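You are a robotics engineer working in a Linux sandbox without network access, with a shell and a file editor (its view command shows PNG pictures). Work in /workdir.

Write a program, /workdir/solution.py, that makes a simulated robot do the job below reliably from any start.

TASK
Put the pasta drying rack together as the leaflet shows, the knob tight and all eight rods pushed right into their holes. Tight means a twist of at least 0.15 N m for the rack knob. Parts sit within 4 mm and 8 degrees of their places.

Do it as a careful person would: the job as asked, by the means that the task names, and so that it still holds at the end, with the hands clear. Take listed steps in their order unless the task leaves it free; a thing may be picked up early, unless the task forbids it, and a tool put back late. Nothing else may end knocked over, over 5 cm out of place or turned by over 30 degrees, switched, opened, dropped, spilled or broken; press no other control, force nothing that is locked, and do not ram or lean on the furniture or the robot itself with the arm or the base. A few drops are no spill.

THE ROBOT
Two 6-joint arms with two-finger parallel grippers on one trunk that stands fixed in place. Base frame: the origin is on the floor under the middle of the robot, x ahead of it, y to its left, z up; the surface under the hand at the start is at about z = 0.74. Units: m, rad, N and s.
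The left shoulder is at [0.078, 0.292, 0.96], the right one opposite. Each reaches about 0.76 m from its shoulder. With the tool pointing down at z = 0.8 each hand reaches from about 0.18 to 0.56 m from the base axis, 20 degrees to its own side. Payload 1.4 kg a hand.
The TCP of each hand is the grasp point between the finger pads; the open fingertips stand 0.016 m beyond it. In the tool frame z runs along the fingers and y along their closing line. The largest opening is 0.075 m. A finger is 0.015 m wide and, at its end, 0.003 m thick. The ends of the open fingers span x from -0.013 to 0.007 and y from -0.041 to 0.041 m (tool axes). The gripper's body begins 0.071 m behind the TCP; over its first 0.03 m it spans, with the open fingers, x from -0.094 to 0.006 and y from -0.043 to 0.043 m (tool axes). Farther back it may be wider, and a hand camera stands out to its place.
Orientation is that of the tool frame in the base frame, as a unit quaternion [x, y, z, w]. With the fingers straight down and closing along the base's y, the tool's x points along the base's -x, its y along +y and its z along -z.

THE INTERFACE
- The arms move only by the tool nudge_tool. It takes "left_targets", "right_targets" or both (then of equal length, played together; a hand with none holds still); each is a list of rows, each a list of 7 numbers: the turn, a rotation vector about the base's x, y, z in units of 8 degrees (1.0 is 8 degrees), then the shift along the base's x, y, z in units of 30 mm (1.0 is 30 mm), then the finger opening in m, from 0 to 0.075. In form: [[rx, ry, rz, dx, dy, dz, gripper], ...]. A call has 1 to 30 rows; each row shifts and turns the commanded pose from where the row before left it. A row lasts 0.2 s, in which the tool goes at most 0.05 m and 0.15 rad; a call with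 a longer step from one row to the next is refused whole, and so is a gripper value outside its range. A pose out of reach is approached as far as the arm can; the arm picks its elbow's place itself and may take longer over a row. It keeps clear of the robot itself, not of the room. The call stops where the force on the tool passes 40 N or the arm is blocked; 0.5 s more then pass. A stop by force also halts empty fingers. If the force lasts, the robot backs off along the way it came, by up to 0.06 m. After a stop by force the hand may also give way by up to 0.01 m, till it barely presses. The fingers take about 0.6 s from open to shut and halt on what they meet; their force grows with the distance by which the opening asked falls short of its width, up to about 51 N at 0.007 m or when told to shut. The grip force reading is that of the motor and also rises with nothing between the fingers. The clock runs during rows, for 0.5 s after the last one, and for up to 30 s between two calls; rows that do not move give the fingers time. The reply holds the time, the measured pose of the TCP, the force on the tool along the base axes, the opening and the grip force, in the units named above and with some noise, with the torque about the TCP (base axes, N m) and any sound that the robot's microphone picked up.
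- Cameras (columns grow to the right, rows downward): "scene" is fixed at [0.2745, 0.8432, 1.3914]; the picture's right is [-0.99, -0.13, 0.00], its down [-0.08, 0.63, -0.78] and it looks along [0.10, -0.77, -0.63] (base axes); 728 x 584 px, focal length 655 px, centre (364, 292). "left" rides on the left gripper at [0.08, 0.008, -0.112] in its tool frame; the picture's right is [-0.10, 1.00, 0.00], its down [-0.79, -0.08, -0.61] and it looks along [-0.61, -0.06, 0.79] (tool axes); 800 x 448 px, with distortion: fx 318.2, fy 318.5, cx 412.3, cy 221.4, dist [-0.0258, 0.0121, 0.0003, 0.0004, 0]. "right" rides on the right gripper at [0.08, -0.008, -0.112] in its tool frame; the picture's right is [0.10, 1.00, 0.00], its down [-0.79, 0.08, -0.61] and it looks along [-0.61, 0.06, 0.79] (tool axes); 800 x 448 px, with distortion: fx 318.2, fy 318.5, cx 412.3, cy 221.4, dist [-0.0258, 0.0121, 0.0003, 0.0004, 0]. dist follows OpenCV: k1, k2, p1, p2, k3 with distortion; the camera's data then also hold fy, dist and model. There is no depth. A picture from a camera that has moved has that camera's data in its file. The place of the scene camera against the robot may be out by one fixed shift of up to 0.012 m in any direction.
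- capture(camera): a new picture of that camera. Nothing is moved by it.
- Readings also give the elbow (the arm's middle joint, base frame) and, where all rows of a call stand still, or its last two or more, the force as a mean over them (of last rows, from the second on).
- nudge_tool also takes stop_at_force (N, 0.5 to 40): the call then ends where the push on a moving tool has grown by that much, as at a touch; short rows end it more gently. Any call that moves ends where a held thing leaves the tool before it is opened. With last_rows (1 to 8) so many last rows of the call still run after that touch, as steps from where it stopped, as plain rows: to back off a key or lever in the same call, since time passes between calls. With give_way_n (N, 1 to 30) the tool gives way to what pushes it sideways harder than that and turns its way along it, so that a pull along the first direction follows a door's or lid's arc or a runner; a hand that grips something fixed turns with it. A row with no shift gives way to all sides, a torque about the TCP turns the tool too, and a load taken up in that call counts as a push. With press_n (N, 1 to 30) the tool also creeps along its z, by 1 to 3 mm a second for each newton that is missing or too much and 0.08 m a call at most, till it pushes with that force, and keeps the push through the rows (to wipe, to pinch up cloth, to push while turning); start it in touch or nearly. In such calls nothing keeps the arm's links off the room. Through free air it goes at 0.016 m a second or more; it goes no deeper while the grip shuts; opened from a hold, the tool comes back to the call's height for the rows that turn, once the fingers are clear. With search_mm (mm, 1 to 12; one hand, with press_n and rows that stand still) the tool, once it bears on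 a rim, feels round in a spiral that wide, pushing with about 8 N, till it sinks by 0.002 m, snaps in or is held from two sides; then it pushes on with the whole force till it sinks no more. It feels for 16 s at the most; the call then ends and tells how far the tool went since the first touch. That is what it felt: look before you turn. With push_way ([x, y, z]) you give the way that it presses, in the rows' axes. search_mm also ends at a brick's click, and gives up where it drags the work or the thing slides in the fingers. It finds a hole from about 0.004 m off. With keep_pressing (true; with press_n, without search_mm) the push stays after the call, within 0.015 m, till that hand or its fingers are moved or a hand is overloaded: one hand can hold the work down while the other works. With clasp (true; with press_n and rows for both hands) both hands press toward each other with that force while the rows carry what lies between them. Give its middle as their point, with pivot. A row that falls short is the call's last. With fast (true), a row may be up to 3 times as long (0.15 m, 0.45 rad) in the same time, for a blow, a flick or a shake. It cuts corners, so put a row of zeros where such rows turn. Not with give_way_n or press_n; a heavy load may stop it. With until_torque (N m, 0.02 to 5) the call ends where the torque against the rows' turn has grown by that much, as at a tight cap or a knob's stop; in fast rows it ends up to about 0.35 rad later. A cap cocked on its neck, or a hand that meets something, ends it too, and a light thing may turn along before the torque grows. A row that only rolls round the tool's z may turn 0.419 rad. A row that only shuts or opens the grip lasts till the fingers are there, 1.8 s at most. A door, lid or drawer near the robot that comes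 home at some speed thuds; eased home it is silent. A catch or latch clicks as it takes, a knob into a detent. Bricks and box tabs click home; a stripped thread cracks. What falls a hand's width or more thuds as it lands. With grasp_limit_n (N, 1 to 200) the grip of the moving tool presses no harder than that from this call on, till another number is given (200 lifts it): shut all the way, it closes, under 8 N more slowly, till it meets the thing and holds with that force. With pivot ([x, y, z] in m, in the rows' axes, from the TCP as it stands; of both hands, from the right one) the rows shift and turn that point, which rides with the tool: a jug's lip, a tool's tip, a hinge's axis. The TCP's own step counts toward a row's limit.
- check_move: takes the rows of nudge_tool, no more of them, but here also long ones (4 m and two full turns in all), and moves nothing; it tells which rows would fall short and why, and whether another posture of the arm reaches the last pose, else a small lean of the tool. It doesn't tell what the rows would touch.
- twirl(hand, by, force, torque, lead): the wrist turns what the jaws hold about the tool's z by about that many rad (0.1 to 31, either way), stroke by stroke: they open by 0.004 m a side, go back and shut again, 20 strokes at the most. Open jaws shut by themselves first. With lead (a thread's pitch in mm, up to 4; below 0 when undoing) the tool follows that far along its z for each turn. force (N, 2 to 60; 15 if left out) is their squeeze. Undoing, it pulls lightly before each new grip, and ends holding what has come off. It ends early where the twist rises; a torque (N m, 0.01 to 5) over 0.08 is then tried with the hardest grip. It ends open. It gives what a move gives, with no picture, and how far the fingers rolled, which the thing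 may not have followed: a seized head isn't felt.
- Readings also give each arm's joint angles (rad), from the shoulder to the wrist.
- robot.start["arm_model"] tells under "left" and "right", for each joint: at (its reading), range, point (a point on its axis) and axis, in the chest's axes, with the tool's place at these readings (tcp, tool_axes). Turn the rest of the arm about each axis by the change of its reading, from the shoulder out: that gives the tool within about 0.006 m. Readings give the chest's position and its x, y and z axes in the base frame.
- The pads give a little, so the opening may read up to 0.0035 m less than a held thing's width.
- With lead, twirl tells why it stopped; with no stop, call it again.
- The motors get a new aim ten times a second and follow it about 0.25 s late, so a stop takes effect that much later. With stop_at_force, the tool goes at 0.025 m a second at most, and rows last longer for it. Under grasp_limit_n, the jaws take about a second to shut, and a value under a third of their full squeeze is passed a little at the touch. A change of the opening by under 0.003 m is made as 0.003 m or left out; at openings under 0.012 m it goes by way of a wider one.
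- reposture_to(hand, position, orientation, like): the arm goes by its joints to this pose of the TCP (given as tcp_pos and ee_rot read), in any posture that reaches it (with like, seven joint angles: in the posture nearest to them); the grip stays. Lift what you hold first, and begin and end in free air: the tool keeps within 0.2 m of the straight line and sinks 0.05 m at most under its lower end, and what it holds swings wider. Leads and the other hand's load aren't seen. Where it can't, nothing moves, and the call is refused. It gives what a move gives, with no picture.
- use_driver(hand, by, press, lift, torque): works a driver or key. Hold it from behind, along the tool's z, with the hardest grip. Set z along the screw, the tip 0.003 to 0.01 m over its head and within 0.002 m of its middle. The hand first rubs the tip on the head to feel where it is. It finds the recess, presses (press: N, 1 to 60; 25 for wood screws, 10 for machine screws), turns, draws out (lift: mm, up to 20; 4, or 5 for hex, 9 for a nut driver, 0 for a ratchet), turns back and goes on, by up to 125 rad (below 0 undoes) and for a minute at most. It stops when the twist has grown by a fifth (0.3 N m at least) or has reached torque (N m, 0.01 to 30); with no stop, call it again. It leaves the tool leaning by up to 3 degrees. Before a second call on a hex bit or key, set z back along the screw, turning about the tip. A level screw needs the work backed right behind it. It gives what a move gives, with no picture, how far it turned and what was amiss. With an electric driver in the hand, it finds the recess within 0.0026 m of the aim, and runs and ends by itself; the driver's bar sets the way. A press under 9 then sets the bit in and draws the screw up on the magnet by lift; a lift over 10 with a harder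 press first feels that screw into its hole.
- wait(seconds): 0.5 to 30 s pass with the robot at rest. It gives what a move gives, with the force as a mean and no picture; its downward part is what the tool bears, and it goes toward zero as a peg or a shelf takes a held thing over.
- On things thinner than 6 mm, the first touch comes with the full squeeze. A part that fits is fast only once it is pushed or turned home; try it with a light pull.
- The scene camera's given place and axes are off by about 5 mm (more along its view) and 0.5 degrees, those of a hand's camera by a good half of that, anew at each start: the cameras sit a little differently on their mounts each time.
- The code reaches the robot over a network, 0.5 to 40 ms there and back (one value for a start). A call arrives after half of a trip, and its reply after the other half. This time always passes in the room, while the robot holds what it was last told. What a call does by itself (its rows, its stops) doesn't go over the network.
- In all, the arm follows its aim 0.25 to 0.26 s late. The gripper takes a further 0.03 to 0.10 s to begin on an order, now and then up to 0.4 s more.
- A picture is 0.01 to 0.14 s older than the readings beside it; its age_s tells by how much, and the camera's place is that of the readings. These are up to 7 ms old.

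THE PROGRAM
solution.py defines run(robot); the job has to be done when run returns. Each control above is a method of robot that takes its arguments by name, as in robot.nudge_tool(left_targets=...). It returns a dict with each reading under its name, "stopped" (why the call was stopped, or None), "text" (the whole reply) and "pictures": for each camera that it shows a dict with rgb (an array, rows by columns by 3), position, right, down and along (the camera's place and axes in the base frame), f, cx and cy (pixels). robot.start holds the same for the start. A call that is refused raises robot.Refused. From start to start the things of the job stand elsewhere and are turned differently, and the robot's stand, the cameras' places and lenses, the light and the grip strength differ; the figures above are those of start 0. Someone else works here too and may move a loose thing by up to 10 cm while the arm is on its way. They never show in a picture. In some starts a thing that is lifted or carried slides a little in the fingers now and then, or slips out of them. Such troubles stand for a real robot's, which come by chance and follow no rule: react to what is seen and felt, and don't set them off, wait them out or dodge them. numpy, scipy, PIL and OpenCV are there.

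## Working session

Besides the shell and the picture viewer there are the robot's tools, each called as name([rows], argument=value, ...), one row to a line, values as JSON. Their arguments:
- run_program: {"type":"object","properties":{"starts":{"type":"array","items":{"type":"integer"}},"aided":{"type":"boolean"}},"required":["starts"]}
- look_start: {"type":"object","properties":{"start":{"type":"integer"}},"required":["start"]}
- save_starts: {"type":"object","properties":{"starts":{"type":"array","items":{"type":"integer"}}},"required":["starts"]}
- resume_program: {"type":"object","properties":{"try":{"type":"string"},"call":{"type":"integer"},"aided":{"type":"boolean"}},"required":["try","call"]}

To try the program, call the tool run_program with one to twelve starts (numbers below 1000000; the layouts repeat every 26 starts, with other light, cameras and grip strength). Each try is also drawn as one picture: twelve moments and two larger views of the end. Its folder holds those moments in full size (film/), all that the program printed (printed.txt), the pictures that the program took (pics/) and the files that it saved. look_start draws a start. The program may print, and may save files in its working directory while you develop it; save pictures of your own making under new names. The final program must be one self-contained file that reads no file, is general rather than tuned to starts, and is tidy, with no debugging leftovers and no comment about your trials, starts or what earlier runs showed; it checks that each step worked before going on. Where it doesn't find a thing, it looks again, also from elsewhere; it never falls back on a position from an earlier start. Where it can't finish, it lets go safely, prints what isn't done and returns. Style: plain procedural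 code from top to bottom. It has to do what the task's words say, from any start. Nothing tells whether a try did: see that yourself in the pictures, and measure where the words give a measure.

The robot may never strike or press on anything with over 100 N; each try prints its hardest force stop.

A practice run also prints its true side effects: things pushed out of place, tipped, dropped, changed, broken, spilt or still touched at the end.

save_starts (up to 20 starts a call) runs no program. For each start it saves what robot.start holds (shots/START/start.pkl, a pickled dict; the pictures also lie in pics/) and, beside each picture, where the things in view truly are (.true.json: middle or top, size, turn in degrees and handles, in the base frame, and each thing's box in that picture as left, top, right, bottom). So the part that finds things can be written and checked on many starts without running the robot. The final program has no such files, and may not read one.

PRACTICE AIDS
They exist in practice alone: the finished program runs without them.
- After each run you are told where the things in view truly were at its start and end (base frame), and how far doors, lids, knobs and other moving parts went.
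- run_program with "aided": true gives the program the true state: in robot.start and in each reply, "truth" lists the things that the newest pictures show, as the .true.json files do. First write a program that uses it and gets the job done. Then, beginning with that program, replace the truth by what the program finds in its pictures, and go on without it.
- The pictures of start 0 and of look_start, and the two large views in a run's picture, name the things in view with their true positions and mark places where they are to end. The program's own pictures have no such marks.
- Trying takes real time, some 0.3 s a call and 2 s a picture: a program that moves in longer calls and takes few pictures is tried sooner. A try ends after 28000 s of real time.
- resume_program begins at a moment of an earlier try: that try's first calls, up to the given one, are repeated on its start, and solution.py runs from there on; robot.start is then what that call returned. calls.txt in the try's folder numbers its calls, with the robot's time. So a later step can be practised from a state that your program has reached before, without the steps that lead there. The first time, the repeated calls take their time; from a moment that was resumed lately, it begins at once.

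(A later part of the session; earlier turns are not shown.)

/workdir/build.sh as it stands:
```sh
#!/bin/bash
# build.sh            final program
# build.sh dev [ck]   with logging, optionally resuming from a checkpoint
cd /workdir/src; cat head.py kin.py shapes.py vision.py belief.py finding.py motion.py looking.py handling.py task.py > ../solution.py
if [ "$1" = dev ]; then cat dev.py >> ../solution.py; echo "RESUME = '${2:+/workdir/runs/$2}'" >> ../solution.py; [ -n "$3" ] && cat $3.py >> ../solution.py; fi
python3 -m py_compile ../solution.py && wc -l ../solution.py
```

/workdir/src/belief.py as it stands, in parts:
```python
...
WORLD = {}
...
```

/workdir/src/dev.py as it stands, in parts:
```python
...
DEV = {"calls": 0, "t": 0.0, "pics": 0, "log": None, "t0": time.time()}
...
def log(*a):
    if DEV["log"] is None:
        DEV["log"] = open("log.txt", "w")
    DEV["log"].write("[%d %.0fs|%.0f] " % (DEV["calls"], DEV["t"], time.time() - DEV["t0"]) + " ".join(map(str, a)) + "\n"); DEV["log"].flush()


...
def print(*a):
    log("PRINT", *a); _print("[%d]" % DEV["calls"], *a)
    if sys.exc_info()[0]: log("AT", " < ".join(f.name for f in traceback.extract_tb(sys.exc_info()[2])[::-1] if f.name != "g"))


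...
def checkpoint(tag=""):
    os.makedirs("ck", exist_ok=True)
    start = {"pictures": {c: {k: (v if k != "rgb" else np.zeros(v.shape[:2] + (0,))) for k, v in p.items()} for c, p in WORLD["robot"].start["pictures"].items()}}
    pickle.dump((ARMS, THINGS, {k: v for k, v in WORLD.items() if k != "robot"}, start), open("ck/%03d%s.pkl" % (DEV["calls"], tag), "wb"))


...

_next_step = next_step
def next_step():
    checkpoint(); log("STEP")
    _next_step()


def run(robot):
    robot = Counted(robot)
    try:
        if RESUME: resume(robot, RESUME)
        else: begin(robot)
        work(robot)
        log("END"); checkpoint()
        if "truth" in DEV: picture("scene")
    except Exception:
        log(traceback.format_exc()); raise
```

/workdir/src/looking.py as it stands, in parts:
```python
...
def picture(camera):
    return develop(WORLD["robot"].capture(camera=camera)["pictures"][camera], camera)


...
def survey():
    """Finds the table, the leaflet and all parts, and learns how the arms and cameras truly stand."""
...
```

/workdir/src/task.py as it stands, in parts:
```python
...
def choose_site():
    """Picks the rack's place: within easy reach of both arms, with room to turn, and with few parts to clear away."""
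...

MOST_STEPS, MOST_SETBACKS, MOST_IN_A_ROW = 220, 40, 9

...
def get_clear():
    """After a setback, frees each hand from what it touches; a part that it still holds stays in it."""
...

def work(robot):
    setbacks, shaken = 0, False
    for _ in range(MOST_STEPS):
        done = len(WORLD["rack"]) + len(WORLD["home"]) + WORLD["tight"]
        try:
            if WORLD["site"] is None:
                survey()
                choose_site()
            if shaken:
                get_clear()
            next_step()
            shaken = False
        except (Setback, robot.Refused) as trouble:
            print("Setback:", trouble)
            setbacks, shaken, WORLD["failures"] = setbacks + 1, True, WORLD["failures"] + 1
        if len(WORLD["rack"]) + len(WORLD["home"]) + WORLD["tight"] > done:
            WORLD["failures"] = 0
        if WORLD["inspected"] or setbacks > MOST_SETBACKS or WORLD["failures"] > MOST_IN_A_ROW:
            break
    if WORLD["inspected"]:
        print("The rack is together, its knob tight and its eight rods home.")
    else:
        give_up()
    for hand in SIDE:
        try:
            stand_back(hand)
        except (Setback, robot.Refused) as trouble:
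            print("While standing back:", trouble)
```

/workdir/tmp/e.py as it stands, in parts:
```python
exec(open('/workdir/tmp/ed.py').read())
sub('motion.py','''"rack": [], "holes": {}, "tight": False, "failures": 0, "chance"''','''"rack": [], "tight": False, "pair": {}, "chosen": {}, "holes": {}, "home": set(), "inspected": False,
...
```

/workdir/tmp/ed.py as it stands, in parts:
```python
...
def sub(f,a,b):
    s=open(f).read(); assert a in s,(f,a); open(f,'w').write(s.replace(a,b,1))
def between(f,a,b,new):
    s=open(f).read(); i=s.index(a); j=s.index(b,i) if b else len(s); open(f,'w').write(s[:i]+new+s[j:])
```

```bash
cd /workdir; cat src/shapes.py src/looking.py
```

```text
# ---------------------------------------------------------------- shapes of the parts

TABLE = 0.74
HUB_HALF, ROD_HALF = 0.0293, 0.07
POST_SHOULDER, POST_COLLAR, POST_NECK, POST_HEAD, POST_END = -0.1077, 0.0419, 0.0985, 0.1227, 0.135


def solid(corners):
    """The half-spaces of a convex body, repeated to a fixed count."""
    planes = ConvexHull(np.array(corners, float)).equations
    return np.resize(planes[np.unique(planes.round(5) + 0.0, axis=0, return_index=True)[1]], (10, 4))


def ring(half, z, angle=0.0, count=4):
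    a = angle + (np.arange(count) + 0.5) * 2 * np.pi / count
    r = half / np.cos(np.pi / count)
    return np.column_stack([r * np.cos(a), r * np.sin(a), np.full(count, z)])


def new_shape(colour, boxes):
    return {"colour": colour, "boxes": np.array(boxes, float), "edges": [], "solids": [], "lathe": []}


def add_edge(shape, a, b, normal_1, normal_2):
    a, b = np.array(a, float), np.array(b, float)
    count = max(1, int(np.linalg.norm(b - a) / 0.0035))
    for i in range(count):
        shape["edges"].append(np.concatenate([a + (b - a) * (i + 1) / (count + 1), unit(b - a), unit(normal_1), unit(normal_2)]))


def add_rim(shape, corners, face, bevel=0.0, hole=False):
    """The edges round a flat face, or round a hole in it."""
    for a, b in zip(corners, np.roll(corners, -1, 0)):
        add_edge(shape, a, b, face, face if hole else unit((a + b) / 2 - corners.mean(0)) + bevel * face)


def add_block(shape, half, bottom, top, angle=0.0, ends=(True, True)):
    low, high = ring(half, bottom, angle), ring(half, top, angle)
    shape["solids"].append(solid(np.vstack([low, high])))
    for i in range(4):
        R = rz(angle + i * np.pi / 2)
        add_edge(shape, low[i], high[i], R[:, 0], R[:, 1])
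    if ends[0]:
        add_rim(shape, low, -UP)
    if ends[1]:
        add_rim(shape, high, UP)


def add_lathe(shape, profile):
    """A turned surface, from (radius, height) pairs that run upwards."""
    for (r0, z0), (r1, z1) in zip(profile, profile[1:]):
        count = max(1, int(np.hypot(r1 - r0, z1 - z0) / 0.003))
        for f in (np.arange(count) + 0.5) / count:
            shape["lathe"].append([r0 + f * (r1 - r0), z0 + f * (z1 - z0), *unit([z1 - z0, r0 - r1])])


def finished(shape):
    shape["edges"] = np.reshape(shape["edges"], (-1, 12))
    shape["lathe"] = np.reshape(shape["lathe"], (-1, 4))
    shape["solids"] = np.array(shape["solids"])
    balls = []
    for box in shape["boxes"]:
        radius = box[3:].min()
        spans = [np.linspace(radius - h, h - radius, int(np.ceil(h / radius * 1.2 - 0.3))) for h in box[3:]]
        balls += [[box[0] + x, box[1] + y, box[2] + z, radius] for x in spans[0] for y in spans[1] for z in spans[2]]
    shape["balls"] = np.array(balls)
    return shape


def hub_shape(colour, bore):
    shape = new_shape(colour, [[0, 0, 0, HUB_HALF, HUB_HALF, 0.012]])
    add_block(shape, HUB_HALF, -0.012, 0.012)
    for s in (-1, 1):
        add_rim(shape, ring(bore, s * 0.012), s * UP, hole=True)
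    for k in range(4):
        R = rz(k * np.pi / 2) @ ry(np.pi / 2)
        add_rim(shape, ring(0.0062, HUB_HALF, count=12) @ R.T, R[:, 2], hole=True)
    return finished(shape)


def spacer_shape():
    shape = new_shape("white", [[0, 0, 0, 0.014, 0.014, 0.017]])
    add_block(shape, 0.014, -0.017, 0.017)
    for s in (-1, 1):
        add_rim(shape, ring(0.0086, s * 0.017), s * UP, hole=True)
    return finished(shape)


def knob_shape():
    shape = new_shape("brown", [[0, 0, 0, 0.016, 0.016, 0.016]])
    add_lathe(shape, [(0.014, z) for z in np.linspace(-0.016, -0.002, 8)])
    add_lathe(shape, [(0.016 * np.cos(a) ** 0.8, 0.0055 + 0.0105 * np.sign(a) * np.abs(np.sin(a)) ** 0.8) for a in np.linspace(-0.3, 1.5, 14)])
    add_rim(shape, ring(0.014, -0.016, count=32), -UP)
    shape["solids"].append(solid(np.vstack([ring(0.0125, -0.016, count=8), ring(0.0125, 0.011, count=8)])))
    return finished(shape)


def bar_shape(notch_up):
    shape = new_shape("wood", [[0, 0, 0, 0.12, 0.02, 0.014]])
    w, h, n, c = 0.02, 0.014, 0.0203, 0.002
    arm = [(0.07, h), (0.12, -0.002), (0.12, -h)]
    half = [(n, 0), (n, h - c), (n + c, h)] + arm if notch_up else arm + [(n + c, -h), (n, c - h), (n, 0)]
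    profile = np.array(half + [(-x, z) for x, z in half[::-1]])
    ahead = np.roll(profile, -1, 0)
    normals = [unit([a[1] - b[1], 0, b[0] - a[0]]) for a, b in zip(profile, ahead)]
    for i, (a, b) in enumerate(zip(profile, ahead)):
        for s in (-1, 1):
            add_edge(shape, (a[0], s * w, a[1]), (b[0], s * w, b[1]), normals[i], (0, s, 0))
        if abs(a[0]) != 0.07:
            add_edge(shape, (a[0], -w, a[1]), (a[0], w, a[1]), normals[i], normals[i - 1])
    far = -h if notch_up else h
    for s in (-1, 1):
        shape["solids"].append(solid([(s * x, y, z) for x, z in half + [(n, far)] for y in (-w, w)]))
    shape["solids"].append(solid([(x, y, z) for x in (-n - c, n + c) for y in (-w, w) for z in (0, far)]))
    add_rim(shape, ring(0.0083, 0 if notch_up else h), UP, hole=True)
    return finished(shape)


def post_shape():
    shape = new_shape("wood", [[0, 0, -0.0328, 0.013, 0.013, 0.0745], [0, 0, 0, 0.008, 0.008, POST_END]])
    add_block(shape, 0.008, 0.002 - POST_END, POST_SHOULDER, ends=(True, False))
    add_rim(shape, ring(0.006, -POST_END), -UP, bevel=1.0)
    add_block(shape, 0.013, POST_SHOULDER, POST_COLLAR)
    add_block(shape, 0.008, POST_COLLAR, POST_NECK, ends=(False, True))
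    add_block(shape, 0.0055, POST_NECK, POST_HEAD, np.pi / 4, ends=(False, True))
    return finished(shape)


def rod_shape():
    """A rod along its own z."""
    shape = new_shape("wood", [[0, 0, 0, 0.005, 0.005, ROD_HALF]])
    r, c = 0.005, 0.0016
    add_lathe(shape, [(r, c - ROD_HALF), (r, ROD_HALF - c)])
    for s in (-1, 1):
        add_rim(shape, ring(r - c, s * ROD_HALF, count=10), s * UP, bevel=1.0)
        corners = ring(r, s * (ROD_HALF - c), count=10)
        for a, b in zip(corners, np.roll(corners, 1, 0)):
            out = unit((a + b) * [1, 1, 0])
            add_edge(shape, a, b, out, out + s * UP)
    shape["solids"].append(solid(np.vstack([ring(0.0043, c - ROD_HALF, count=8), ring(0.0043, ROD_HALF - c, count=8)])))
    return finished(shape)


@lru_cache(maxsize=None)
def gripper_solids(width):
    """What the fingers and the gripper's body can hide, in the tool frame."""
    finger = [(-0.007, 0, 0.016), (0.006, 0, 0.016), (-0.007, 0.003, 0.016), (0.006, 0.003, 0.016),
              (0.007, 0, -0.068), (-0.074, 0, -0.068), (0.007, 0.03, -0.068), (-0.074, 0.03, -0.068)]
    bodies = [solid([(x, s * (width / 2 + y), z) for x, y, z in finger]) for s in (-1, 1)]
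    return np.array(bodies + [solid([(x, y, z) for x in (-0.096, 0.007) for y in (-0.046, 0.046) for z in (-0.062, -0.105)])])


LOWER, UPPER, POST, RED, SPACER, GREEN, KNOB = ("lower foot bar", "upper foot bar", "rack post", "red hub",
                                                "white spacer", "green hub", "rack knob")
RODS = ["drying rod %d" % (i + 1) for i in range(8)]
SHAPES = {LOWER: bar_shape(True), UPPER: bar_shape(False), POST: post_shape(), RED: hub_shape("red", 0.0083),
          SPACER: spacer_shape(), GREEN: hub_shape("green", 0.0059), KNOB: knob_shape(), **dict.fromkeys(RODS, rod_shape())}


# ---------------------------------------------------------------- looking

OVERVIEWS = [(0.30, 0.23, 1.0, -8, 4), (0.40, 0.24, 0.98, -45, 12), (0.36, 0.30, 0.96, 22, 6), (0.44, 0.14, 0.99, -25, 22),
             (0.29, 0.15, 0.95, -55, -4), (0.33, 0.40, 0.96, -15, -2)]
AGREES = 0.62


def picture(camera):
    return develop(WORLD["robot"].capture(camera=camera)["pictures"][camera], camera)


def overview_pose(hand, index):
    x, y, z, heading, lean = OVERVIEWS[index]
    return pose([x, y * SIDE[hand], z], tool_axes(np.radians(heading) * SIDE[hand], np.radians(lean)))


def search_missing(pic, fallen=False):
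    """Enters the parts that are not known and that this picture shows."""
    before = known()
    search(pic, [name for name in missing() if name not in RODS], fallen)
    if len(WORLD["rests"]) < 2:
        search_rests(pic)
    else:
        for rod in [name for name in missing() if name in RODS]:
            search(pic, [rod], fallen, 0.8)
    if len(known()) > len(before):
        measure(pic, [name for name in known() if name not in before])


def tell_bars_apart(pic, evidence):
    """From straight above the two bars look alike; slanting views show which has its notch upward.

    Adds this picture's to the evidence that they are named rightly, and swaps them where it falls below zero."""
    if LOWER in THINGS and UPPER in THINGS:
        places, poses = {name: THINGS.pop(name) for name in (LOWER, UPPER)}, {}
        for name, other in ((LOWER, UPPER), (UPPER, LOWER)):
            scores = [try_place(pic, bar, places[name]["T"], [0.002, 0.002, 0.001, 0.005, 0.005, 0.01])[0] for bar in (name, other)]
            evidence += (scores[0] - scores[1]) * (max(scores) > 0.7)
            poses[other] = places[name]["T"]
        THINGS.update(places)
        if evidence < 0:
            for name, T in poses.items():
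                enter(name, T)
    return abs(evidence)


def survey():
    """Finds the table, the leaflet and all parts, and learns how the arms and cameras truly stand."""
    pic = develop(WORLD["robot"].start["pictures"]["scene"], "scene")
    leaflets, edges, evidence = [find_leaflet(pic)], [find_table_edge(pic)], 0.0
    WORLD["leaflet"] = leaflets[0][1]
    search_missing(pic)
    for index in range(len(OVERVIEWS)):
        for hand in SIDE:
            if index > 2:
                travel(OTHER[hand], overview_pose(OTHER[hand], 0))
            travel(hand, overview_pose(hand, index))
            pic = picture(hand)
            aim_camera(pic, known())
            if sum(score > 0.75 for score in measure(pic, known()).values()) >= 2:
                search_missing(pic)
                evidence = tell_bars_apart(pic, evidence)
        pic = picture("scene")
        measure(pic, known())
        search_missing(pic)
        if index < 2:
            leaflets.append(find_leaflet(pic))
            edges.append(find_table_edge(pic))
            WORLD["leaflet"] = max(leaflets, key=lambda found: found[0])[1]
        if index >= 1 and not missing():
            break
    if missing():
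        raise Setback("not found: %s" % ", ".join(missing()))
    places = np.array([where(name)[:3, 3] for name in known()])
    WORLD["table"] = min(max(edges)[1], places[:, 0].min()), places[:, 1].min() - 0.06, places[:, 1].max() + 0.06


def compare(pic, names, others=3):
    """Measures the named things in a picture, with a few near them that steady the camera's pose; returns how well they agree."""
    eye = camera_state(pic)[0][:3, 3]
    rest = sorted(view_of(pic, [name for name in known() if name not in names]), key=lambda name: np.linalg.norm(where(name)[:3, 3] - eye))
    scores = measure(pic, list(names) + rest[:others], AGREES)
    return [scores.get(name, 0.0) for name in names]


def look(camera, names):
    return compare(picture(camera), names)


def viewing_pose(hand, point, heading, lean, distance, angle):
    """The tool's pose from which its camera sees a point at a distance, so many degrees off the fingers' direction."""
    R = tool_axes(heading, np.radians(lean))
    sight = np.array([-np.sin(np.radians(angle)), 0, np.cos(np.radians(angle))])
    return pose(point - R @ (ARMS[hand]["mount"][:3, 3] + distance * sight), R)


def seen_from(hand, q, names, point):
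    """How much of the named things' edges near a point the hand's camera would see from these joint angles."""
    now, ARMS[hand]["q"] = ARMS[hand]["q"], readings_for(hand, q)
    views = view_of(dict(WORLD["robot"].start["pictures"][hand], camera=hand), names)
    ARMS[hand]["q"] = now
    return [views[name]["weight"] @ np.exp(-np.linalg.norm(apply(where(name), views[name]["X"]) - point, axis=1) / 0.08)
            if name in views else 0.0 for name in names]


def watch(hand, names, point, coming=()):
    """Takes a hand to where its camera has a good view of the named things near a point, across the other camera's view.

    The other arm may yet go to the joint angles in coming."""
    tilts = (25, 40, 55) if point[2] < TABLE + 0.1 else (55, 70)
    views = list(product((0, 25, -25, 50, -50, 75, -75), tilts, (0.2, 0.24, 0.3, 0.38)))
    poses = np.array([viewing_pose(hand, point, bearing(hand, point) + np.radians(swing), lean, distance, 17) for swing, lean, distance in views])
    Q, room = joints_for(hand, poses)
    gap = gaps(hand, Q, OPEN, obstacles(carried(hand)), load_balls(hand), [true_joints(OTHER[hand]), *coming])
    other_sight = unit(camera_state({"camera": OTHER[hand]})[0][:3, 3] - point)
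    options = []
    for i in np.flatnonzero((room > 0.08) & (gap > 0.02)):
        repeat = abs(unit(apply(poses[i], ARMS[hand]["mount"][:3, 3]) - point) @ other_sight)
        options.append((4 * views[i][2] + 1.5 * repeat + 0.25 * np.abs(Q[i] - ARMS[hand]["q"]).max(), i))
    if not options:
        raise Setback("the %s hand finds no place to look from" % hand)
    best = min((cost - np.log(np.add(seen_from(hand, Q[i], names, point), 1)).sum(), i) for cost, i in sorted(options)[:25])[1]
    ARMS[hand]["opening"] = ARMS[hand]["opening"] if carried(hand) else OPEN
    travel(hand, poses[best])
```

```bash
cd /workdir; cat src/belief.py
```

```text
# ---------------------------------------------------------------- what is known: one Kalman filter for arms, cameras and parts

STIFFNESS = np.array([80.0, 80.0, 80.0, 10.0, 10.0, 10.0])
OFFSET, FLEX, PLAY, BACKLASH, SLACK, TRIM, STAND, MOUNT = (slice(0, 6), slice(6, 12), slice(12, 18), slice(18, 24),
                                                           slice(24, 30), slice(30, 33), slice(33, 39), slice(39, 45))
SLACK_SIZE = np.array([0.8, 0.5, 0.5, 1.1, 1.1, 1.1]) * 1e-3
ARM_ERRORS = 1e-3 * np.concatenate([np.zeros(6), [0, 0.8, 0.5, 7, 7, 0], [0, 0, 0, 1, 2, 0], [-2.5, -0.4, -0.1, -0.1, -0.6, -0.5], np.zeros(21)])
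ARM_DOUBT = 1e-3 * np.concatenate([[15, 15, 15, 55, 50, 50], [0.5, 0.7, 1, 5, 6, 3], [0, 0, 0, 1.5, 1.5, 1], [1.2, 0.4, 0.3, 0.5, 0.5, 0.5],
                                   1e3 * SLACK_SIZE, [5, 5, 5], [2.5, 2.5, 2.5, 12, 12, 5], [2.5, 2.5, 4.5, 6, 6, 6]])
LINK_CENTRES = np.array([[0, 1, 0, 0, 0, 0], [0, 0.5, 0.5, 0, 0, 0], [0, 0, 0.5, 0.5, 0, 0], [0, 0, 0, 0.3, 0.7, 0], [0, 0, 0, 0, 1, 0], [0, 0, 0, 0, 1, 0]])
LINK_WEIGHTS = np.triu(np.tile(9.81 * np.array([0, 1.24, 0.85, 0.46, 0.35, 0.55]), (6, 1)))
NAMES = ["scene"] + list(SHAPES)
SLOT = {hand: slice(45 * i, 45 * i + 45) for i, hand in enumerate(SIDE)}
SLOT.update({name: slice(90 + 6 * i, 96 + 6 * i) for i, name in enumerate(NAMES)})
SIZE = 90 + 6 * len(NAMES)

ARMS = {}
THINGS = {}
WORLD = {}


def moved(T, twist):
    return T @ pose(twist[:3], turn(twist[3:]))


def skew(v):
    return np.array([[0, -v[2], v[1]], [v[2], 0, -v[0]], [-v[1], v[0], 0]])


def adjoint(T):
    A = np.zeros((6, 6))
    A[:3, :3] = A[3:, 3:] = T[:3, :3]
    A[:3, 3:] = skew(T[:3, 3]) @ T[:3, :3]
    return A


def arm_doubt(hand):
    """The covariance of an arm's error figures; its trim about cancels what the others do to the fingertips over the table."""
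    T = pose([0.38, 0.2 * SIDE[hand], 0.85], tool_axes(-0.3 * SIDE[hand], 0))
    A = np.eye(45)
    A[TRIM, OFFSET] = -jacobian(hand, solve_arm(hand, T)[0])[:3]
    A[TRIM, STAND][:, 3:] = skew(T[:3, 3] - arm_base(hand))
    return A @ np.diag(ARM_DOUBT ** 2) @ A.T


def error_terms(hand, q):
    """The matrix that turns an arm's error figures into the difference between true and read joint angles.

    The trim is a fixed shift of the TCP that the joints make up, which takes much of them where the elbow is nearly straight."""
    points, axes, T = chain(hand, q)
    centres = LINK_CENTRES @ points + np.array([0, 0, 0, 0, 0.03, 0.09])[:, None] * T[..., None, :3, 2]
    torque = cross(LINK_WEIGHTS @ centres - LINK_WEIGHTS.sum(1)[:, None] * points, axes)[..., 2] + ARMS[hand]["load"]
    J = np.concatenate([cross(axes, T[..., None, :3, 3] - points), axes], -1)
    one = np.ones_like(torque)
    terms = [np.eye(6) * d[..., None] for d in (one, torque - [0, 9, 4.2, 0, 0, 0], np.tanh(torque / 0.06), one * ARMS[hand]["way"], one)]
    return np.concatenate(terms + [np.linalg.solve(J @ J.swapaxes(-1, -2) + 1e-4 * np.eye(6), J[..., :3])], -1)


def true_joints(hand, q=None):
    q = ARMS[hand]["q"] if q is None else q
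    return q + error_terms(hand, q) @ ARMS[hand]["errors"][:33]


def readings_for(hand, true):
    """The joint readings that go with true joint angles."""
    q = true = np.asarray(true)
    for _ in range(25):
        miss = true - true_joints(hand, q)
        q = np.maximum(q + miss, [-9, -9, STRAIGHT + 0.25, -9, -9, -9])
        if np.abs(miss).max() < 2e-4:
            break
    return q


def stand_pose(hand):
    return moved(pose(arm_base(hand)), ARMS[hand]["errors"][STAND]) @ pose(-arm_base(hand))


def tool_state(hand):
    """The true pose of the tool, and its twist in the base frame for each figure of the filter."""
    q, stand = ARMS[hand]["q"], stand_pose(hand)
    terms = error_terms(hand, q)
    points, axes, T = chain(hand, q + terms @ ARMS[hand]["errors"][:33])
    J = np.zeros((6, SIZE))
    J[:, SLOT[hand]][:, :33] = adjoint(stand) @ np.vstack([cross(points, axes).T, axes.T]) @ terms
    J[:, SLOT[hand]][:, STAND] = adjoint(pose(arm_base(hand)))
    return stand @ T, J


def tool_pose(hand):
    return stand_pose(hand) @ forward(hand, true_joints(hand))


def joints_for(hand, T):
    """The true joint angles for poses of the tool, and the room left to the limits of these and of their readings."""
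    true, room = solve_arm(hand, inv(stand_pose(hand)) @ T)
    inward = np.maximum(0.0, rz(-SIDE[hand] * true[..., 0])[..., 0] @ -ARMS[hand]["errors"][TRIM]) / 0.129
    read_bend = np.maximum(0.3, 1.24 * np.sqrt(inward))
    spare = true[..., 2] - STRAIGHT - read_bend - inward / read_bend
    room = np.array(np.minimum(np.where(room < 0, room, limit_room(true)), 0.04 + np.minimum(spare, 0.25 * spare)))
    close = (room > 0) & (limit_room(true) < 0.35)
    room[close] = np.minimum(room[close], limit_room(2 * true[close] - true_joints(hand, true[close])))
    return true, room


def state(name):
    """The pose of a hand or a thing, and its twist in the base frame for each figure of the filter."""
    if name in SIDE:
        return tool_state(name)
    thing = THINGS[name]
    T, J = state(thing["parent"]) if thing["parent"] else (np.eye(4), np.zeros((6, SIZE)))
    T = T @ thing["T"]
    J[:, SLOT[name]] += adjoint(T)
    return T, J


def where(name):
    if name in SIDE:
        return tool_pose(name)
    parent = THINGS[name]["parent"]
    return where(parent) @ THINGS[name]["T"] if parent else THINGS[name]["T"].copy()


def mount_pose(hand):
    return moved(ARMS[hand]["mount"], ARMS[hand]["errors"][MOUNT])


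def camera_state(pic):
    if pic["camera"] == "scene":
        return state("scene")
    hand = pic["camera"]
    T, J = tool_state(hand)
    T = T @ mount_pose(hand)
    J[:, SLOT[hand]][:, MOUNT] += adjoint(T)
    return T, J


def known():
    return [name for name in SHAPES if name in THINGS]


def missing():
    return [name for name in SHAPES if name not in THINGS]


def carrier(name):
    """The hand that carries a thing, or None."""
    while name and name not in SIDE:
        name = THINGS[name]["parent"]
    return name


def loosen(name, doubt, frame=None):
    """Adds doubt about a thing's pose: three shifts and three turns in a frame, or about its middle along the base's axes."""
    T = where(name)
    A = adjoint(inv(T) @ (pose(T[:3, 3]) if frame is None else frame))
    WORLD["P"][SLOT[name], SLOT[name]] += A @ np.diag(np.square(doubt)) @ A.T


def put(name, T, doubt, parent=None):
    """Starts afresh on a thing, at the pose T in its parent's frame."""
    THINGS[name] = {"T": T.copy(), "parent": parent}
    WORLD["P"][SLOT[name], :] = WORLD["P"][:, SLOT[name]] = 0
    loosen(name, doubt)


def hand_over(name, parent):
    """From now on the thing moves with another parent; what is known about it is kept."""
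    T, J = state(name)
    base, K = state(parent) if parent else (np.eye(4), 0)
    A, P = adjoint(inv(T)) @ (J - K), WORLD["P"]
    rows = A @ P
    P[SLOT[name], :], P[:, SLOT[name]] = rows, rows.T
    P[SLOT[name], SLOT[name]] = rows @ A.T
    THINGS[name] = {"T": inv(base) @ T, "parent": parent}


def relabel(name, T):
    """Gives a part the pose T, in which it looks the same as before."""
    S = inv(where(name)) @ T
    A, P = adjoint(inv(S)), WORLD["P"]
    THINGS[name]["T"] = THINGS[name]["T"] @ S
    P[SLOT[name], :] = A @ P[SLOT[name], :]
    P[:, SLOT[name]] = P[:, SLOT[name]] @ A.T


def forget(name):
    """A part is no longer where it was, and neither is anything that sat on it."""
    for child in [child for child in known() if THINGS[child]["parent"] == name]:
        forget(child)
    del THINGS[name]
    WORLD["rack"] = [part for part in WORLD["rack"] if part != name]
    WORLD["holes"] = {hole: rod for hole, rod in WORLD["holes"].items() if rod != name}
    WORLD["home"] = WORLD["home"] & set(WORLD["holes"])
    WORLD["tight"] = WORLD["tight"] and name != KNOB


def snapshot():
    return {hand: ARMS[hand]["errors"] for hand in SIDE}, {name: thing["T"] for name, thing in THINGS.items()}


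def restore(saved, change=np.zeros(SIZE)):
    for hand, errors in saved[0].items():
        ARMS[hand]["errors"] = errors + change[SLOT[hand]]
    for name, T in saved[1].items():
        THINGS[name]["T"] = moved(T, change[SLOT[name]])


def note_joints(hand, q):
    """Takes in new joint readings; the part of the arm's error that follows no rule fades as the joints move."""
    arm, P = ARMS[hand], WORLD["P"]
    step = q - arm["q"]
    arm["way"] = np.clip(arm["way"] + step / 0.003, -1, 1)
    arm["q"] = q
    keep = np.exp(-np.abs(step).sum() / 1.2)
    index = np.arange(SIZE)[SLOT[hand]][SLACK]
    arm["errors"] = arm["errors"].copy()
    arm["errors"][SLACK] *= keep
    P[index, :] *= keep
    P[:, index] *= keep
    P[index, index] += (1 - keep ** 2) * SLACK_SIZE ** 2


def develop(pic, camera):
    """Adds the smoothed picture and its colour maps; colours are judged against the table's, as this camera sees it."""
    pic = dict(pic, camera=camera)
    tint = tints(pic["rgb"])
    C = camera_state(pic)[0]
    grid = np.array([(x, y, TABLE) for x in np.arange(0.38, 0.64, 0.01) for y in np.arange(-0.5, 0.5, 0.01)])
    P = apply(inv(C), grid)
    uv = project(pic, P)
    seen = in_frame(pic, P, uv)
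    solids, balls = screens(pic, C, [])
    seen[seen] = ~(behind_solids(P[seen], solids, 0.004) | behind_balls(P[seen], balls))
    if seen.sum() > 150:
        values = lookup(tint, uv[seen][None])[0]
        values = values[values[:, 0] < np.percentile(values[:, 0], 30) + 0.05]
        WORLD["table tint"].setdefault(camera, []).append(np.median(values, 0))
    known = WORLD["table tint"].get(camera, [np.array([-0.2, 0.0, 4.5])])
    pic["smooth"] = cv2.GaussianBlur(pic["rgb"].astype(np.float32), (0, 0), 0.6)
    pic["maps"] = colour_maps(tint - np.median(known, 0))
    return pic


def screens(pic, C, names):
    """The convex bodies and balls, in the camera's frame, that can hide things: the robot and the named parts."""
    solids, balls = [TRUNK_SOLID[None] @ C], []
    for hand in SIDE:
        solids.append(gripper_solids(round(ARMS[hand]["width"], 3)) @ inv(tool_pose(hand)) @ C)
        if hand != pic["camera"]:
            centres, radii = arm_balls(hand, [true_joints(hand)], 0.0)
            balls.append(np.column_stack([apply(inv(C), centres[0]), radii])[FINGER_BALLS:])
    solids += [SHAPES[name]["solids"] @ inv(where(name)) @ C for name in names]
    return np.vstack(solids), np.vstack(balls)


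def view_of(pic, names):
    """The visible edge samples of the named things, as they are believed to lie."""
    C = camera_state(pic)[0]
    solids, balls = screens(pic, C, [])
    poses = {name: inv(C) @ where(name) for name in THINGS if name in SHAPES}
    bodies = {name: SHAPES[name]["solids"] @ inv(T) for name, T in poses.items()}
    found = {}
    for name in names:
        sight = unit(poses[name][:3, 3])
        near = [bodies[n] for n, T in poses.items() if n != name and np.linalg.norm(np.cross(T[:3, 3], sight)) < 0.28]
        S = edge_samples(pic, SHAPES[name], poses[name], np.vstack([solids] + near), balls)
        if S["weight"].sum() > 5:
            found[name] = S
    return found


def relative_state(pic, names):
    """The things' poses in the camera's frame, and their own twists for each figure of the filter."""
    C, K = camera_state(pic)
    states = [state(name) for name in names]
    return [inv(C) @ T for T, _ in states], np.vstack([adjoint(inv(T)) @ (J - K) for T, J in states])


def picture_doubt(pic, name, T):
    """What one picture cannot tell of a thing's pose T in the camera's frame, however many edges it shows."""
    sight = T[:3, 3] @ T[:3, :3] * (0.03 if carrier(name) == pic["camera"] else 0.012 if name == KNOB else 0.004)
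    return block_diag(np.eye(3) * (7e-4 * max(T[2, 3], 0.15)) ** 2 + np.outer(sight, sight), np.eye(3) * 0.002 ** 2)


def fit_picture(pic, names):
    """Bends the belief until the named things' edges lie on the picture's.

    Returns how well each thing agrees (0 to 1) and the covariance that would follow."""
    saved, P = snapshot(), WORLD["P"]
    change, shrink = np.zeros(SIZE), 1.0
    names = list(view_of(pic, names))
    if not names:
        return {}, P
    count = len(names)
    poses, A = relative_state(pic, names)
    floor = block_diag(*[picture_doubt(pic, name, T) for name, T in zip(names, poses)])
    first = A @ P @ A.T
    own = np.zeros(6 * count)
    for _ in range(9):
        views = view_of(pic, names)
        poses, A = relative_state(pic, names)
        prior = A @ P @ A.T + floor
        start = A @ change + own
        twist = own.copy()
        widest = 0.0
        for i, name in enumerate(names):
            if name in views:
                S, k = views[name], slice(6 * i, 6 * i + 6)
                J = edge_rows(pic, S, poses[i])[1]
                S["spread"] = np.clip(shrink * np.minimum(1.5 * np.sqrt(np.abs(((J @ first[k, k]) * J).sum(1))) + 1, 24), 0.8, None)
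                widest = max(widest, S["spread"].max())
                find_edges(pic, SHAPES[name]["colour"], S, int(2 * S["spread"].max() + 2))
        for _ in range(3):
            H, pull = np.zeros((6 * count, 6 * count)), np.zeros(6 * count)
            for i, name in enumerate(names):
                if name in views:
                    S, k = views[name], slice(6 * i, 6 * i + 6)
                    now, S["J"] = edge_rows(pic, S, moved(poses[i], twist[k]))
                    gap, S["trust"] = match_edges(S, now, S["spread"])
                    w = S["trust"] * S["weight"] / S["spread"] ** 2 * np.where(S["rim"], 1, np.minimum(1, 2 / S["spread"]))
                    H[k, k], pull[k] = S["J"].T @ (S["J"] * w[:, None]), S["J"].T @ (w * gap)
            gain = np.linalg.inv(np.eye(6 * count) + H @ prior)
            force = gain @ (pull + H @ (start + twist - own))
            twist = prior @ force - start + own
        change, own = P @ A.T @ force, floor @ force
        restore(saved, change)
        if widest < 0.81:
            break
        shrink *= 0.6
    AP = A @ P
    after = P - AP.T @ gain @ H @ AP
    return {name: agreement(S) for name, S in views.items()}, (after + after.T) / 2


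def agreement(S):
    """The share of a thing's edges that were found, with an eye on the direction in which the fewest were."""
    found = np.minimum(1, S["trust"] / np.where(S["rim"], 0.45, 0.3))
    weight = S["weight"] * np.where(S["rim"], 1, 0.5)
    n = S["normal"]
    spare = 1.5 * np.eye(2)
    least = eigh(n.T @ (n * (weight * found)[:, None]) + 0.7 * spare, n.T @ (n * weight[:, None]) + spare, eigvals_only=True)[0]
    return float(np.sqrt(max(least, 0) * (weight @ found) / weight.sum()))


def measure(pic, names, need=0.62):
    """Updates the belief from the things that the picture agrees with, and returns each one's agreement."""
    saved, scores = snapshot(), {}
    while names:
        now, P = fit_picture(pic, names)
        scores.update(now)
        names = [name for name in now if now[name] >= need]
        if len(names) == len(now):
            WORLD["P"] = P
            break
        restore(saved)
    return scores


def take_in(A, miss, doubt):
    """Updates the belief from a plain measurement: A times the filter's figures lies off by miss."""
    P = WORLD["P"]
    gain = np.linalg.solve(A @ P @ A.T + np.diag(np.square(doubt)), A @ P).T
    restore(snapshot(), gain @ miss)
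    P = P - gain @ A @ P
    WORLD["P"] = (P + P.T) / 2


def aim_camera(pic, names):
    """Turns a hand camera's believed pose until the named parts lie on patches of their colours."""
    C, J = camera_state(pic)
    A = adjoint(inv(C)) @ J
    spread, centre = A @ WORLD["P"] @ A.T, np.zeros(6)
    solids, balls = screens(pic, C, [])
    points = {}
    for name in names:
        P = apply(inv(C) @ where(name), SHAPES[name]["balls"][:, :3])
        P = P[in_frame(pic, P, project(pic, P), -30) & ~behind_solids(P, solids, 0.004) & ~behind_balls(P, balls)]
        if len(P):
            points[name] = P
    if len(points) < 2:
        return
    inverse, chance = np.linalg.inv(spread), np.random.default_rng(0)
    for blur, count in ((5, 4000), (3, 1500), (2, 1000), (1.5, 1000)):
        twists = chance.multivariate_normal(centre, spread, count)
        turns = Rotation.from_rotvec(twists[:, 3:]).as_matrix()
        soft = {colour: cv2.GaussianBlur(pic["maps"][colour], (0, 0), blur) for colour in {SHAPES[n]["colour"] for n in points}}
        merit = -0.03 * ((twists @ inverse) * twists).sum(1)
        for name, P in points.items():
            P = (P - twists[:, None, :3]) @ turns
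            uv = project(pic, P)
            merit += np.where(in_frame(pic, P, uv, 0), lookup(soft[SHAPES[name]["colour"]], uv), 0.3).mean(1)
        best = twists[np.argsort(-merit)[:30]]
        centre, spread = best[:8].mean(0), np.cov(best.T) + 0.05 * spread
    take_in(A[3:], centre[3:] + np.cross(unit(np.vstack(list(points.values())).mean(0)), centre[:3]) / 0.5, [0.012, 0.012, 0.03])


def doubt_between(name, other, point):
    """The covariance, in the base's axes, of where a point and the turn of one thing lie against another."""
    J = state(name)[1] - (state(other)[1] if other else 0)
    A = adjoint(pose(-np.asarray(point))) @ J
    return A @ WORLD["P"] @ A.T


# ---------------------------------------------------------------- the robot's body

TRUNK_BOXES = [(pose([0.05, 0, 0.83]), np.array([0.125, 0.44, 0.032])), (pose([-0.03, 0, 1.3]), np.array([0.04, 0.04, 0.5])),
               (pose([0.06, 0.3, 0.92]), np.array([0.05, 0.055, 0.08])), (pose([0.06, -0.3, 0.92]), np.array([0.05, 0.055, 0.08]))]
TRUNK_SOLID = solid([(x, y, z) for x in (-0.075, 0.18) for y in (-0.445, 0.445) for z in (0.79, 0.862)])
FINGER = np.array([(-0.002, 0.002, 0.013, 0.003), (0.003, 0.002, 0.012, 0.003), (0.002, 0.003, 0.003, 0.004), (-0.01, 0.003, 0.002, 0.004),
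                   (0.001, 0.005, -0.012, 0.006), (-0.018, 0.005, -0.012, 0.006), (-0.002, 0.009, -0.032, 0.01), (-0.028, 0.009, -0.032, 0.01),
                   (-0.007, 0.015, -0.057, 0.015), (-0.033, 0.015, -0.057, 0.015), (-0.058, 0.015, -0.06, 0.015)])
FINGER_BALLS, NO_BALLS = 2 * len(FINGER), np.zeros((0, 4))
PALM = np.array([(x, y, -0.085, 0.019) for x in (-0.011, -0.044, -0.077) for y in (-0.027, 0, 0.027)]
                + [(-0.044, 0, -0.125, 0.036), (-0.044, 0, -0.166, 0.038), (0.0, 0, -0.125, 0.011), (0.02, 0, -0.122, 0.011),
                   (0.04, 0, -0.12, 0.011), (0.06, 0, -0.118, 0.011), (0.082, 0, -0.115, 0.023)])


def hand_balls(width):
    return np.vstack([FINGER * [1, s, 1, 1] + [0, s * width / 2, 0, 0] for s in (-1, 1)] + [PALM])


def arm_balls(hand, Q, width, extra=NO_BALLS):
    """Balls that cover the arm, and extra ones in the tool frame, for each row of joint angles: centres and radii."""
    local = np.vstack([hand_balls(width), extra])
    points, axes, T = chain(hand, Q)
    bulge, (shoulder, elbow, wrist, knuckle) = SIDE[hand] * axes[:, 4], points[:, 1:5].swapaxes(0, 1)
    links = [knuckle + 0.055 * bulge, (wrist + knuckle) / 2 + 0.04 * bulge, wrist]
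    links += [elbow + (wrist - elbow) * f for f in (0.8, 0.6, 0.4, 0.2, 0)] + [shoulder + (elbow - shoulder) * f for f in (0.8, 0.6, 0.4)]
    centres = np.concatenate([local[:, :3] @ T[:, :3, :3].swapaxes(1, 2) + T[:, None, :3, 3], np.stack(links, 1)], 1)
    radii = np.concatenate([local[:, 3], [0.038, 0.036, 0.042, 0.04, 0.042, 0.045, 0.055, 0.055, 0.048, 0.04, 0.038]])
    return apply(stand_pose(hand), centres), radii
```

```bash
cd /workdir/src; cat > /tmp/e1.py <<'EOF'
exec(open('/workdir/tmp/ed.py').read())
sub('task.py', "MOST_STEPS, MOST_SETBACKS, MOST_IN_A_ROW = 220, 40, 9", "MOST_IDLE_STEPS = 30")
between('task.py', "def work(robot):", "    if WORLD[\"inspected\"]:\n        print(", '''def work(robot):
    most_done, idle, shaken = 0, 0, False
    while not WORLD["inspected"] and idle < MOST_IDLE_STEPS:
        try:
            if WORLD["site"] is None:
                survey()
                choose_site()
            if shaken:
                get_clear()
            next_step()
            shaken = False
        except (Setback, robot.Refused) as trouble:
            print("Setback:", trouble)
            shaken, WORLD["failures"] = True, WORLD["failures"] + 1
        done, idle = len(WORLD["rack"]) + len(WORLD["home"]) + WORLD["tight"], idle + 1
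        if done > most_done:
            most_done, idle, WORLD["failures"] = done, 0, 0
''')
sub('dev.py', '''    checkpoint(); log("STEP")
''', '''    checkpoint(); log("STEP")
    if time.time() - DEV["t0"] > DEV.get("limit", 1500) or WORLD["failures"] > DEV.get("fails", 4):
        log("ABORT"); raise Abort()
''')
sub('dev.py', '''_next_step = next_step
''', '''class Abort(Exception): pass


_next_step = next_step
''')
sub('dev.py', '''    except Exception:
        log(traceback''', '''    except Abort:
        if "truth" in DEV: picture("scene")
    except Exception:
        log(traceback''')
EOF
python3 /tmp/e1.py; cat ../tmp/ed.py; tail -32 task.py; cd ..; ./build.sh dev
```

```text
import os; os.chdir('/workdir/src')
def sub(f,a,b):
    s=open(f).read(); assert a in s,(f,a); open(f,'w').write(s.replace(a,b,1))
def between(f,a,b,new):
    s=open(f).read(); i=s.index(a); j=s.index(b,i) if b else len(s); open(f,'w').write(s[:i]+new+s[j:])

def run(robot):
    begin(robot)
    work(robot)


def work(robot):
    most_done, idle, shaken = 0, 0, False
    while not WORLD["inspected"] and idle < MOST_IDLE_STEPS:
        try:
            if WORLD["site"] is None:
                survey()
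                choose_site()
            if shaken:
                get_clear()
            next_step()
            shaken = False
        except (Setback, robot.Refused) as trouble:
            print("Setback:", trouble)
            shaken, WORLD["failures"] = True, WORLD["failures"] + 1
        done, idle = len(WORLD["rack"]) + len(WORLD["home"]) + WORLD["tight"], idle + 1
        if done > most_done:
            most_done, idle, WORLD["failures"] = done, 0, 0
    if WORLD["inspected"]:
        print("The rack is together, its knob tight and its eight rods home.")
    else:
        give_up()
    for hand in SIDE:
        try:
            stand_back(hand)
        except (Setback, robot.Refused) as trouble:
            print("While standing back:", trouble)
2636 ../solution.py
```

run_program(starts=[0,1,2,3], aided=true)

```text
start 0: the program ran to its end; ended at 400 s after 341 calls; force stops 0; side effects: pasta knob is still touched; picture: runs/035_start0/film.png
truly, at the start (base frame, m): lower foot bar middle [0.451, 0.032, 0.754], turned -89.0 degrees; upper foot bar middle [0.254, -0.001, 0.754], turned 103.0 degrees; rack post middle [0.493, 0.236, 0.753], turned -76.0 degrees; red hub middle [0.571, 0.059, 0.752], turned -180.0 degrees; white spacer middle [0.557, -0.266, 0.757], turned 160.0 degrees; green hub middle [0.369, 0.117, 0.752], turned 152.0 degrees; drying rod middle [0.384, 0.4, 0.759], turned -77.0 degrees; drying rod middle [0.425, 0.41, 0.759], turned -77.0 degrees; drying rod middle [0.466, 0.42, 0.759], turned -77.0 degrees; drying rod middle [0.507, 0.429, 0.759], turned -77.0 degrees; drying rod middle [0.336, -0.217, 0.759], turned -86.0 degrees; drying rod middle [0.378, -0.214, 0.759], turned -86.0 degrees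; drying rod middle [0.421, -0.211, 0.759], turned -86.0 degrees; drying rod middle [0.463, -0.209, 0.759], turned -86.0 degrees; rack knob middle [0.573, -0.055, 0.756], turned -94.0 degrees; rod rest middle [0.4, -0.213, 0.75], turned -86.0 degrees
truly, at the end (base frame, m): lower foot bar middle [0.397, -0.011, 0.754], turned -45.0 degrees; upper foot bar middle [0.397, -0.011, 0.754], turned 45.0 degrees; rack post middle [0.397, -0.011, 0.876], turned -135.0 degrees; red hub middle [0.397, -0.011, 0.93], turned 135.0 degrees; white spacer middle [0.397, -0.011, 0.959], turned -135.0 degrees; green hub middle [0.397, -0.011, 0.988], turned 89.0 degrees; drying rod middle [0.384, 0.4, 0.759], turned -77.0 degrees; drying rod middle [0.425, 0.41, 0.759], turned -77.0 degrees; drying rod middle [0.466, 0.42, 0.759], turned -77.0 degrees; drying rod middle [0.507, 0.429, 0.759], turned -77.0 degrees; drying rod middle [0.336, -0.217, 0.759], turned -86.0 degrees; drying rod middle [0.378, -0.214, 0.759], turned -86.0 degrees; drying rod middle [0.463, -0.209, 0.759], turned -86.0 degrees; rack knob middle [0.396, -0.01, 1.044], turned -90.0 degrees; rod rest middle [0.4, -0.213, 0.75], turned -86.0 degrees; leaflet middle [0.751, -0.07, 0.873], turned -98.0 degrees
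[114] Setback: the rack post does not go on
[259] Setback: the green hub does not go on
[302] Setback: the rack post is not where it was
[311] Setback: the rack post is not where it was
[320] Setback: the rack post is not where it was
[329] Setback: the rack post is not where it was
[338] Setback: the rack post is not where it was

start 1: the program ran to its end; ended at 373 s after 303 calls; force stops 0; side effects: pasta knob is still touched; picture: runs/035_start1/film.png
truly, at the start (base frame, m): lower foot bar middle [0.412, 0.089, 0.754], turned 94.0 degrees; upper foot bar middle [0.327, 0.03, 0.754], turned -90.0 degrees; rack post middle [0.388, 0.266, 0.753], turned -91.0 degrees; red hub middle [0.292, -0.14, 0.752], turned 172.0 degrees; white spacer middle [0.505, -0.027, 0.757], turned 60.0 degrees; green hub middle [0.548, -0.142, 0.752], turned -143.0 degrees; drying rod middle [0.299, 0.436, 0.759], turned -124.0 degrees; drying rod middle [0.334, 0.412, 0.759], turned -124.0 degrees; drying rod middle [0.369, 0.388, 0.759], turned -124.0 degrees; drying rod middle [0.404, 0.364, 0.759], turned -124.0 degrees; drying rod middle [0.29, -0.281, 0.759], turned -94.0 degrees; drying rod middle [0.332, -0.284, 0.759], turned -94.0 degrees; drying rod middle [0.375, -0.286, 0.759], turned -94.0 degrees; drying rod middle [0.417, -0.289, 0.759], turned -94.0 degrees; rack knob middle [0.641, -0.115, 0.756], turned 172.0 degrees; rod rest middle [0.353, -0.285, 0.75], turned -94.0 degrees
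truly, at the end (base frame, m): lower foot bar middle [0.405, -0.009, 0.754], turned 45.0 degrees; upper foot bar middle [0.405, -0.009, 0.754], turned -45.0 degrees; rack post middle [0.405, -0.009, 0.876], turned -45.0 degrees; red hub middle [0.405, -0.009, 0.93], turned -135.0 degrees; white spacer middle [0.405, -0.009, 0.959], turned 45.0 degrees; green hub middle [0.405, -0.009, 0.988], turned 180.0 degrees; drying rod middle [0.299, 0.436, 0.759], turned -124.0 degrees; drying rod middle [0.334, 0.412, 0.759], turned -124.0 degrees; drying rod middle [0.369, 0.388, 0.759], turned -124.0 degrees; drying rod middle [0.404, 0.364, 0.759], turned -124.0 degrees; drying rod middle [0.29, -0.281, 0.759], turned -94.0 degrees; drying rod middle [0.332, -0.284, 0.759], turned -94.0 degrees; drying rod middle [0.375, -0.286, 0.759], turned -94.0 degrees; drying rod middle [0.417, -0.289, 0.759], turned -94.0 degrees; rack knob middle [0.407, -0.01, 1.044], turned -172.0 degrees; rod rest middle [0.353, -0.285, 0.75], turned -94.0 degrees
[45] Setback: the lower foot bar is not where it was
[96] Setback: a move was stopped: stopped in row 4 (left hand): the held thing left the tool; the commanded pose is now the measured one
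[108] Setback: a move was stopped: stopped in row 5 (left hand): the held thing left the tool; the commanded pose is now the measured one
[264] Setback: the rack post is not where it was
[273] Setback: the rack post is not where it was
[282] Setback: the rack post is not where it was
[291] Setback: the rack post is not where it was
[300] Setback: the rack post is not where it was

start 2: the program ran to its end; ended at 496 s after 353 calls; force stops 0; side effects: pasta knob is still touched; picture: runs/035_start2/film.png
truly, at the start (base frame, m): lower foot bar middle [0.445, 0.007, 0.754], turned 61.0 degrees; upper foot bar middle [0.32, -0.129, 0.754], turned -96.0 degrees; rack post middle [0.488, 0.188, 0.753], turned -96.0 degrees; red hub middle [0.597, -0.168, 0.752], turned -103.0 degrees; white spacer middle [0.4, -0.234, 0.757], turned 22.0 degrees; green hub middle [0.586, -0.06, 0.752], turned -176.0 degrees; drying rod middle [0.346, 0.4, 0.759], turned -112.0 degrees; drying rod middle [0.385, 0.384, 0.759], turned -112.0 degrees; drying rod middle [0.424, 0.368, 0.759], turned -112.0 degrees; drying rod middle [0.463, 0.352, 0.759], turned -112.0 degrees; drying rod middle [0.357, -0.386, 0.759], turned -77.0 degrees; drying rod middle [0.398, -0.376, 0.759], turned -77.0 degrees; drying rod middle [0.44, -0.367, 0.759], turned -77.0 degrees; drying rod middle [0.481, -0.357, 0.759], turned -77.0 degrees; rack knob middle [0.645, -0.238, 0.756], turned 5.0 degrees; rod rest middle [0.419, -0.371, 0.75], turned -77.0 degrees
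truly, at the end (base frame, m): lower foot bar middle [0.402, 0.008, 0.754], turned -45.0 degrees; upper foot bar middle [0.402, 0.008, 0.754], turned -134.0 degrees; rack post middle [0.402, 0.008, 0.876], turned -135.0 degrees; red hub middle [0.402, 0.008, 0.93], turned -45.0 degrees; white spacer middle [0.402, 0.008, 0.959], turned 44.0 degrees; green hub middle [0.402, 0.008, 0.988], turned -180.0 degrees; drying rod middle [0.346, 0.4, 0.759], turned -112.0 degrees; drying rod middle [0.385, 0.384, 0.759], turned -112.0 degrees; drying rod middle [0.424, 0.368, 0.759], turned -112.0 degrees; drying rod middle [0.463, 0.352, 0.759], turned -112.0 degrees; drying rod middle [0.357, -0.386, 0.759], turned -77.0 degrees; rack knob middle [0.402, 0.008, 1.042], turned 39.0 degrees; leaflet middle [0.785, 0.004, 0.873], turned -91.0 degrees; rod rest middle [0.405, 0.376, 0.75], turned -112.0 degrees
[18] Setback: a move was stopped: stopped in row 4 (right hand): the held thing left the tool; the commanded pose is now the measured one
[48] Setback: a move was stopped: stopped in row 5 (right hand): the held thing left the tool; the commanded pose is now the measured one
[200] Setback: the white spacer does not go on
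[264] Setback: the rack post is not where it was
[284] Setback: the rack post is not where it was
[310] Setback: the rack knob is not where it was
[316] Setback: the rack knob is not where it was
[332] Setback: the rack post is not where it was
[341] Setback: the rack post is not where it was
[350] Setback: the rack post is not where it was

start 3: the program ran to its end; ended at 378 s after 319 calls; force stops 0; side effects: pasta knob is still touched; picture: runs/035_start3/film.png
truly, at the start (base frame, m): lower foot bar middle [0.5, 0.038, 0.754], turned -6.0 degrees; upper foot bar middle [0.325, -0.072, 0.754], turned 82.0 degrees; rack post middle [0.536, 0.122, 0.753], turned -95.0 degrees; red hub middle [0.468, -0.213, 0.752], turned -93.0 degrees; white spacer middle [0.695, -0.236, 0.757], turned 167.0 degrees; green hub middle [0.613, -0.061, 0.752], turned -156.0 degrees; drying rod middle [0.39, 0.345, 0.759], turned -100.0 degrees; drying rod middle [0.431, 0.337, 0.759], turned -100.0 degrees; drying rod middle [0.473, 0.33, 0.759], turned -100.0 degrees; drying rod middle [0.515, 0.323, 0.759], turned -100.0 degrees; drying rod middle [0.434, -0.408, 0.759], turned -122.0 degrees; drying rod middle [0.47, -0.43, 0.759], turned -122.0 degrees; drying rod middle [0.506, -0.453, 0.759], turned -122.0 degrees; drying rod middle [0.542, -0.475, 0.759], turned -122.0 degrees; rack knob middle [0.538, -0.243, 0.756], turned -18.0 degrees; rod rest middle [0.452, 0.334, 0.75], turned -100.0 degrees
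truly, at the end (base frame, m): lower foot bar middle [0.446, -0.003, 0.754], turned -45.0 degrees; upper foot bar middle [0.446, -0.003, 0.754], turned 44.0 degrees; rack post middle [0.446, -0.003, 0.876], turned -135.0 degrees; red hub middle [0.446, -0.003, 0.93], turned -45.0 degrees; white spacer middle [0.446, -0.003, 0.959], turned -136.0 degrees; green hub middle [0.446, -0.003, 0.988], turned 179.0 degrees; drying rod middle [0.39, 0.345, 0.759], turned -100.0 degrees; drying rod middle [0.431, 0.337, 0.759], turned -100.0 degrees; drying rod middle [0.473, 0.33, 0.759], turned -100.0 degrees; drying rod middle [0.515, 0.323, 0.759], turned -100.0 degrees; drying rod middle [0.434, -0.408, 0.759], turned -122.0 degrees; drying rod middle [0.47, -0.43, 0.759], turned -122.0 degrees; drying rod middle [0.506, -0.453, 0.759], turned -122.0 degrees; drying rod middle [0.542, -0.475, 0.759], turned -122.0 degrees; rack knob middle [0.447, -0.003, 1.045], turned 7.0 degrees; rod rest middle [0.452, 0.334, 0.75], turned -100.0 degrees
[38] Setback: a move was stopped: stopped in row 4 (right hand): the held thing left the tool; the commanded pose is now the measured one
[206] Setback: the white spacer does not go on
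[280] Setback: the rack post is not where it was
[289] Setback: the rack post is not where it was
[298] Setback: the rack post is not where it was
[307] Setback: the rack post is not where it was
[316] Setback: the rack post is not where it was
```

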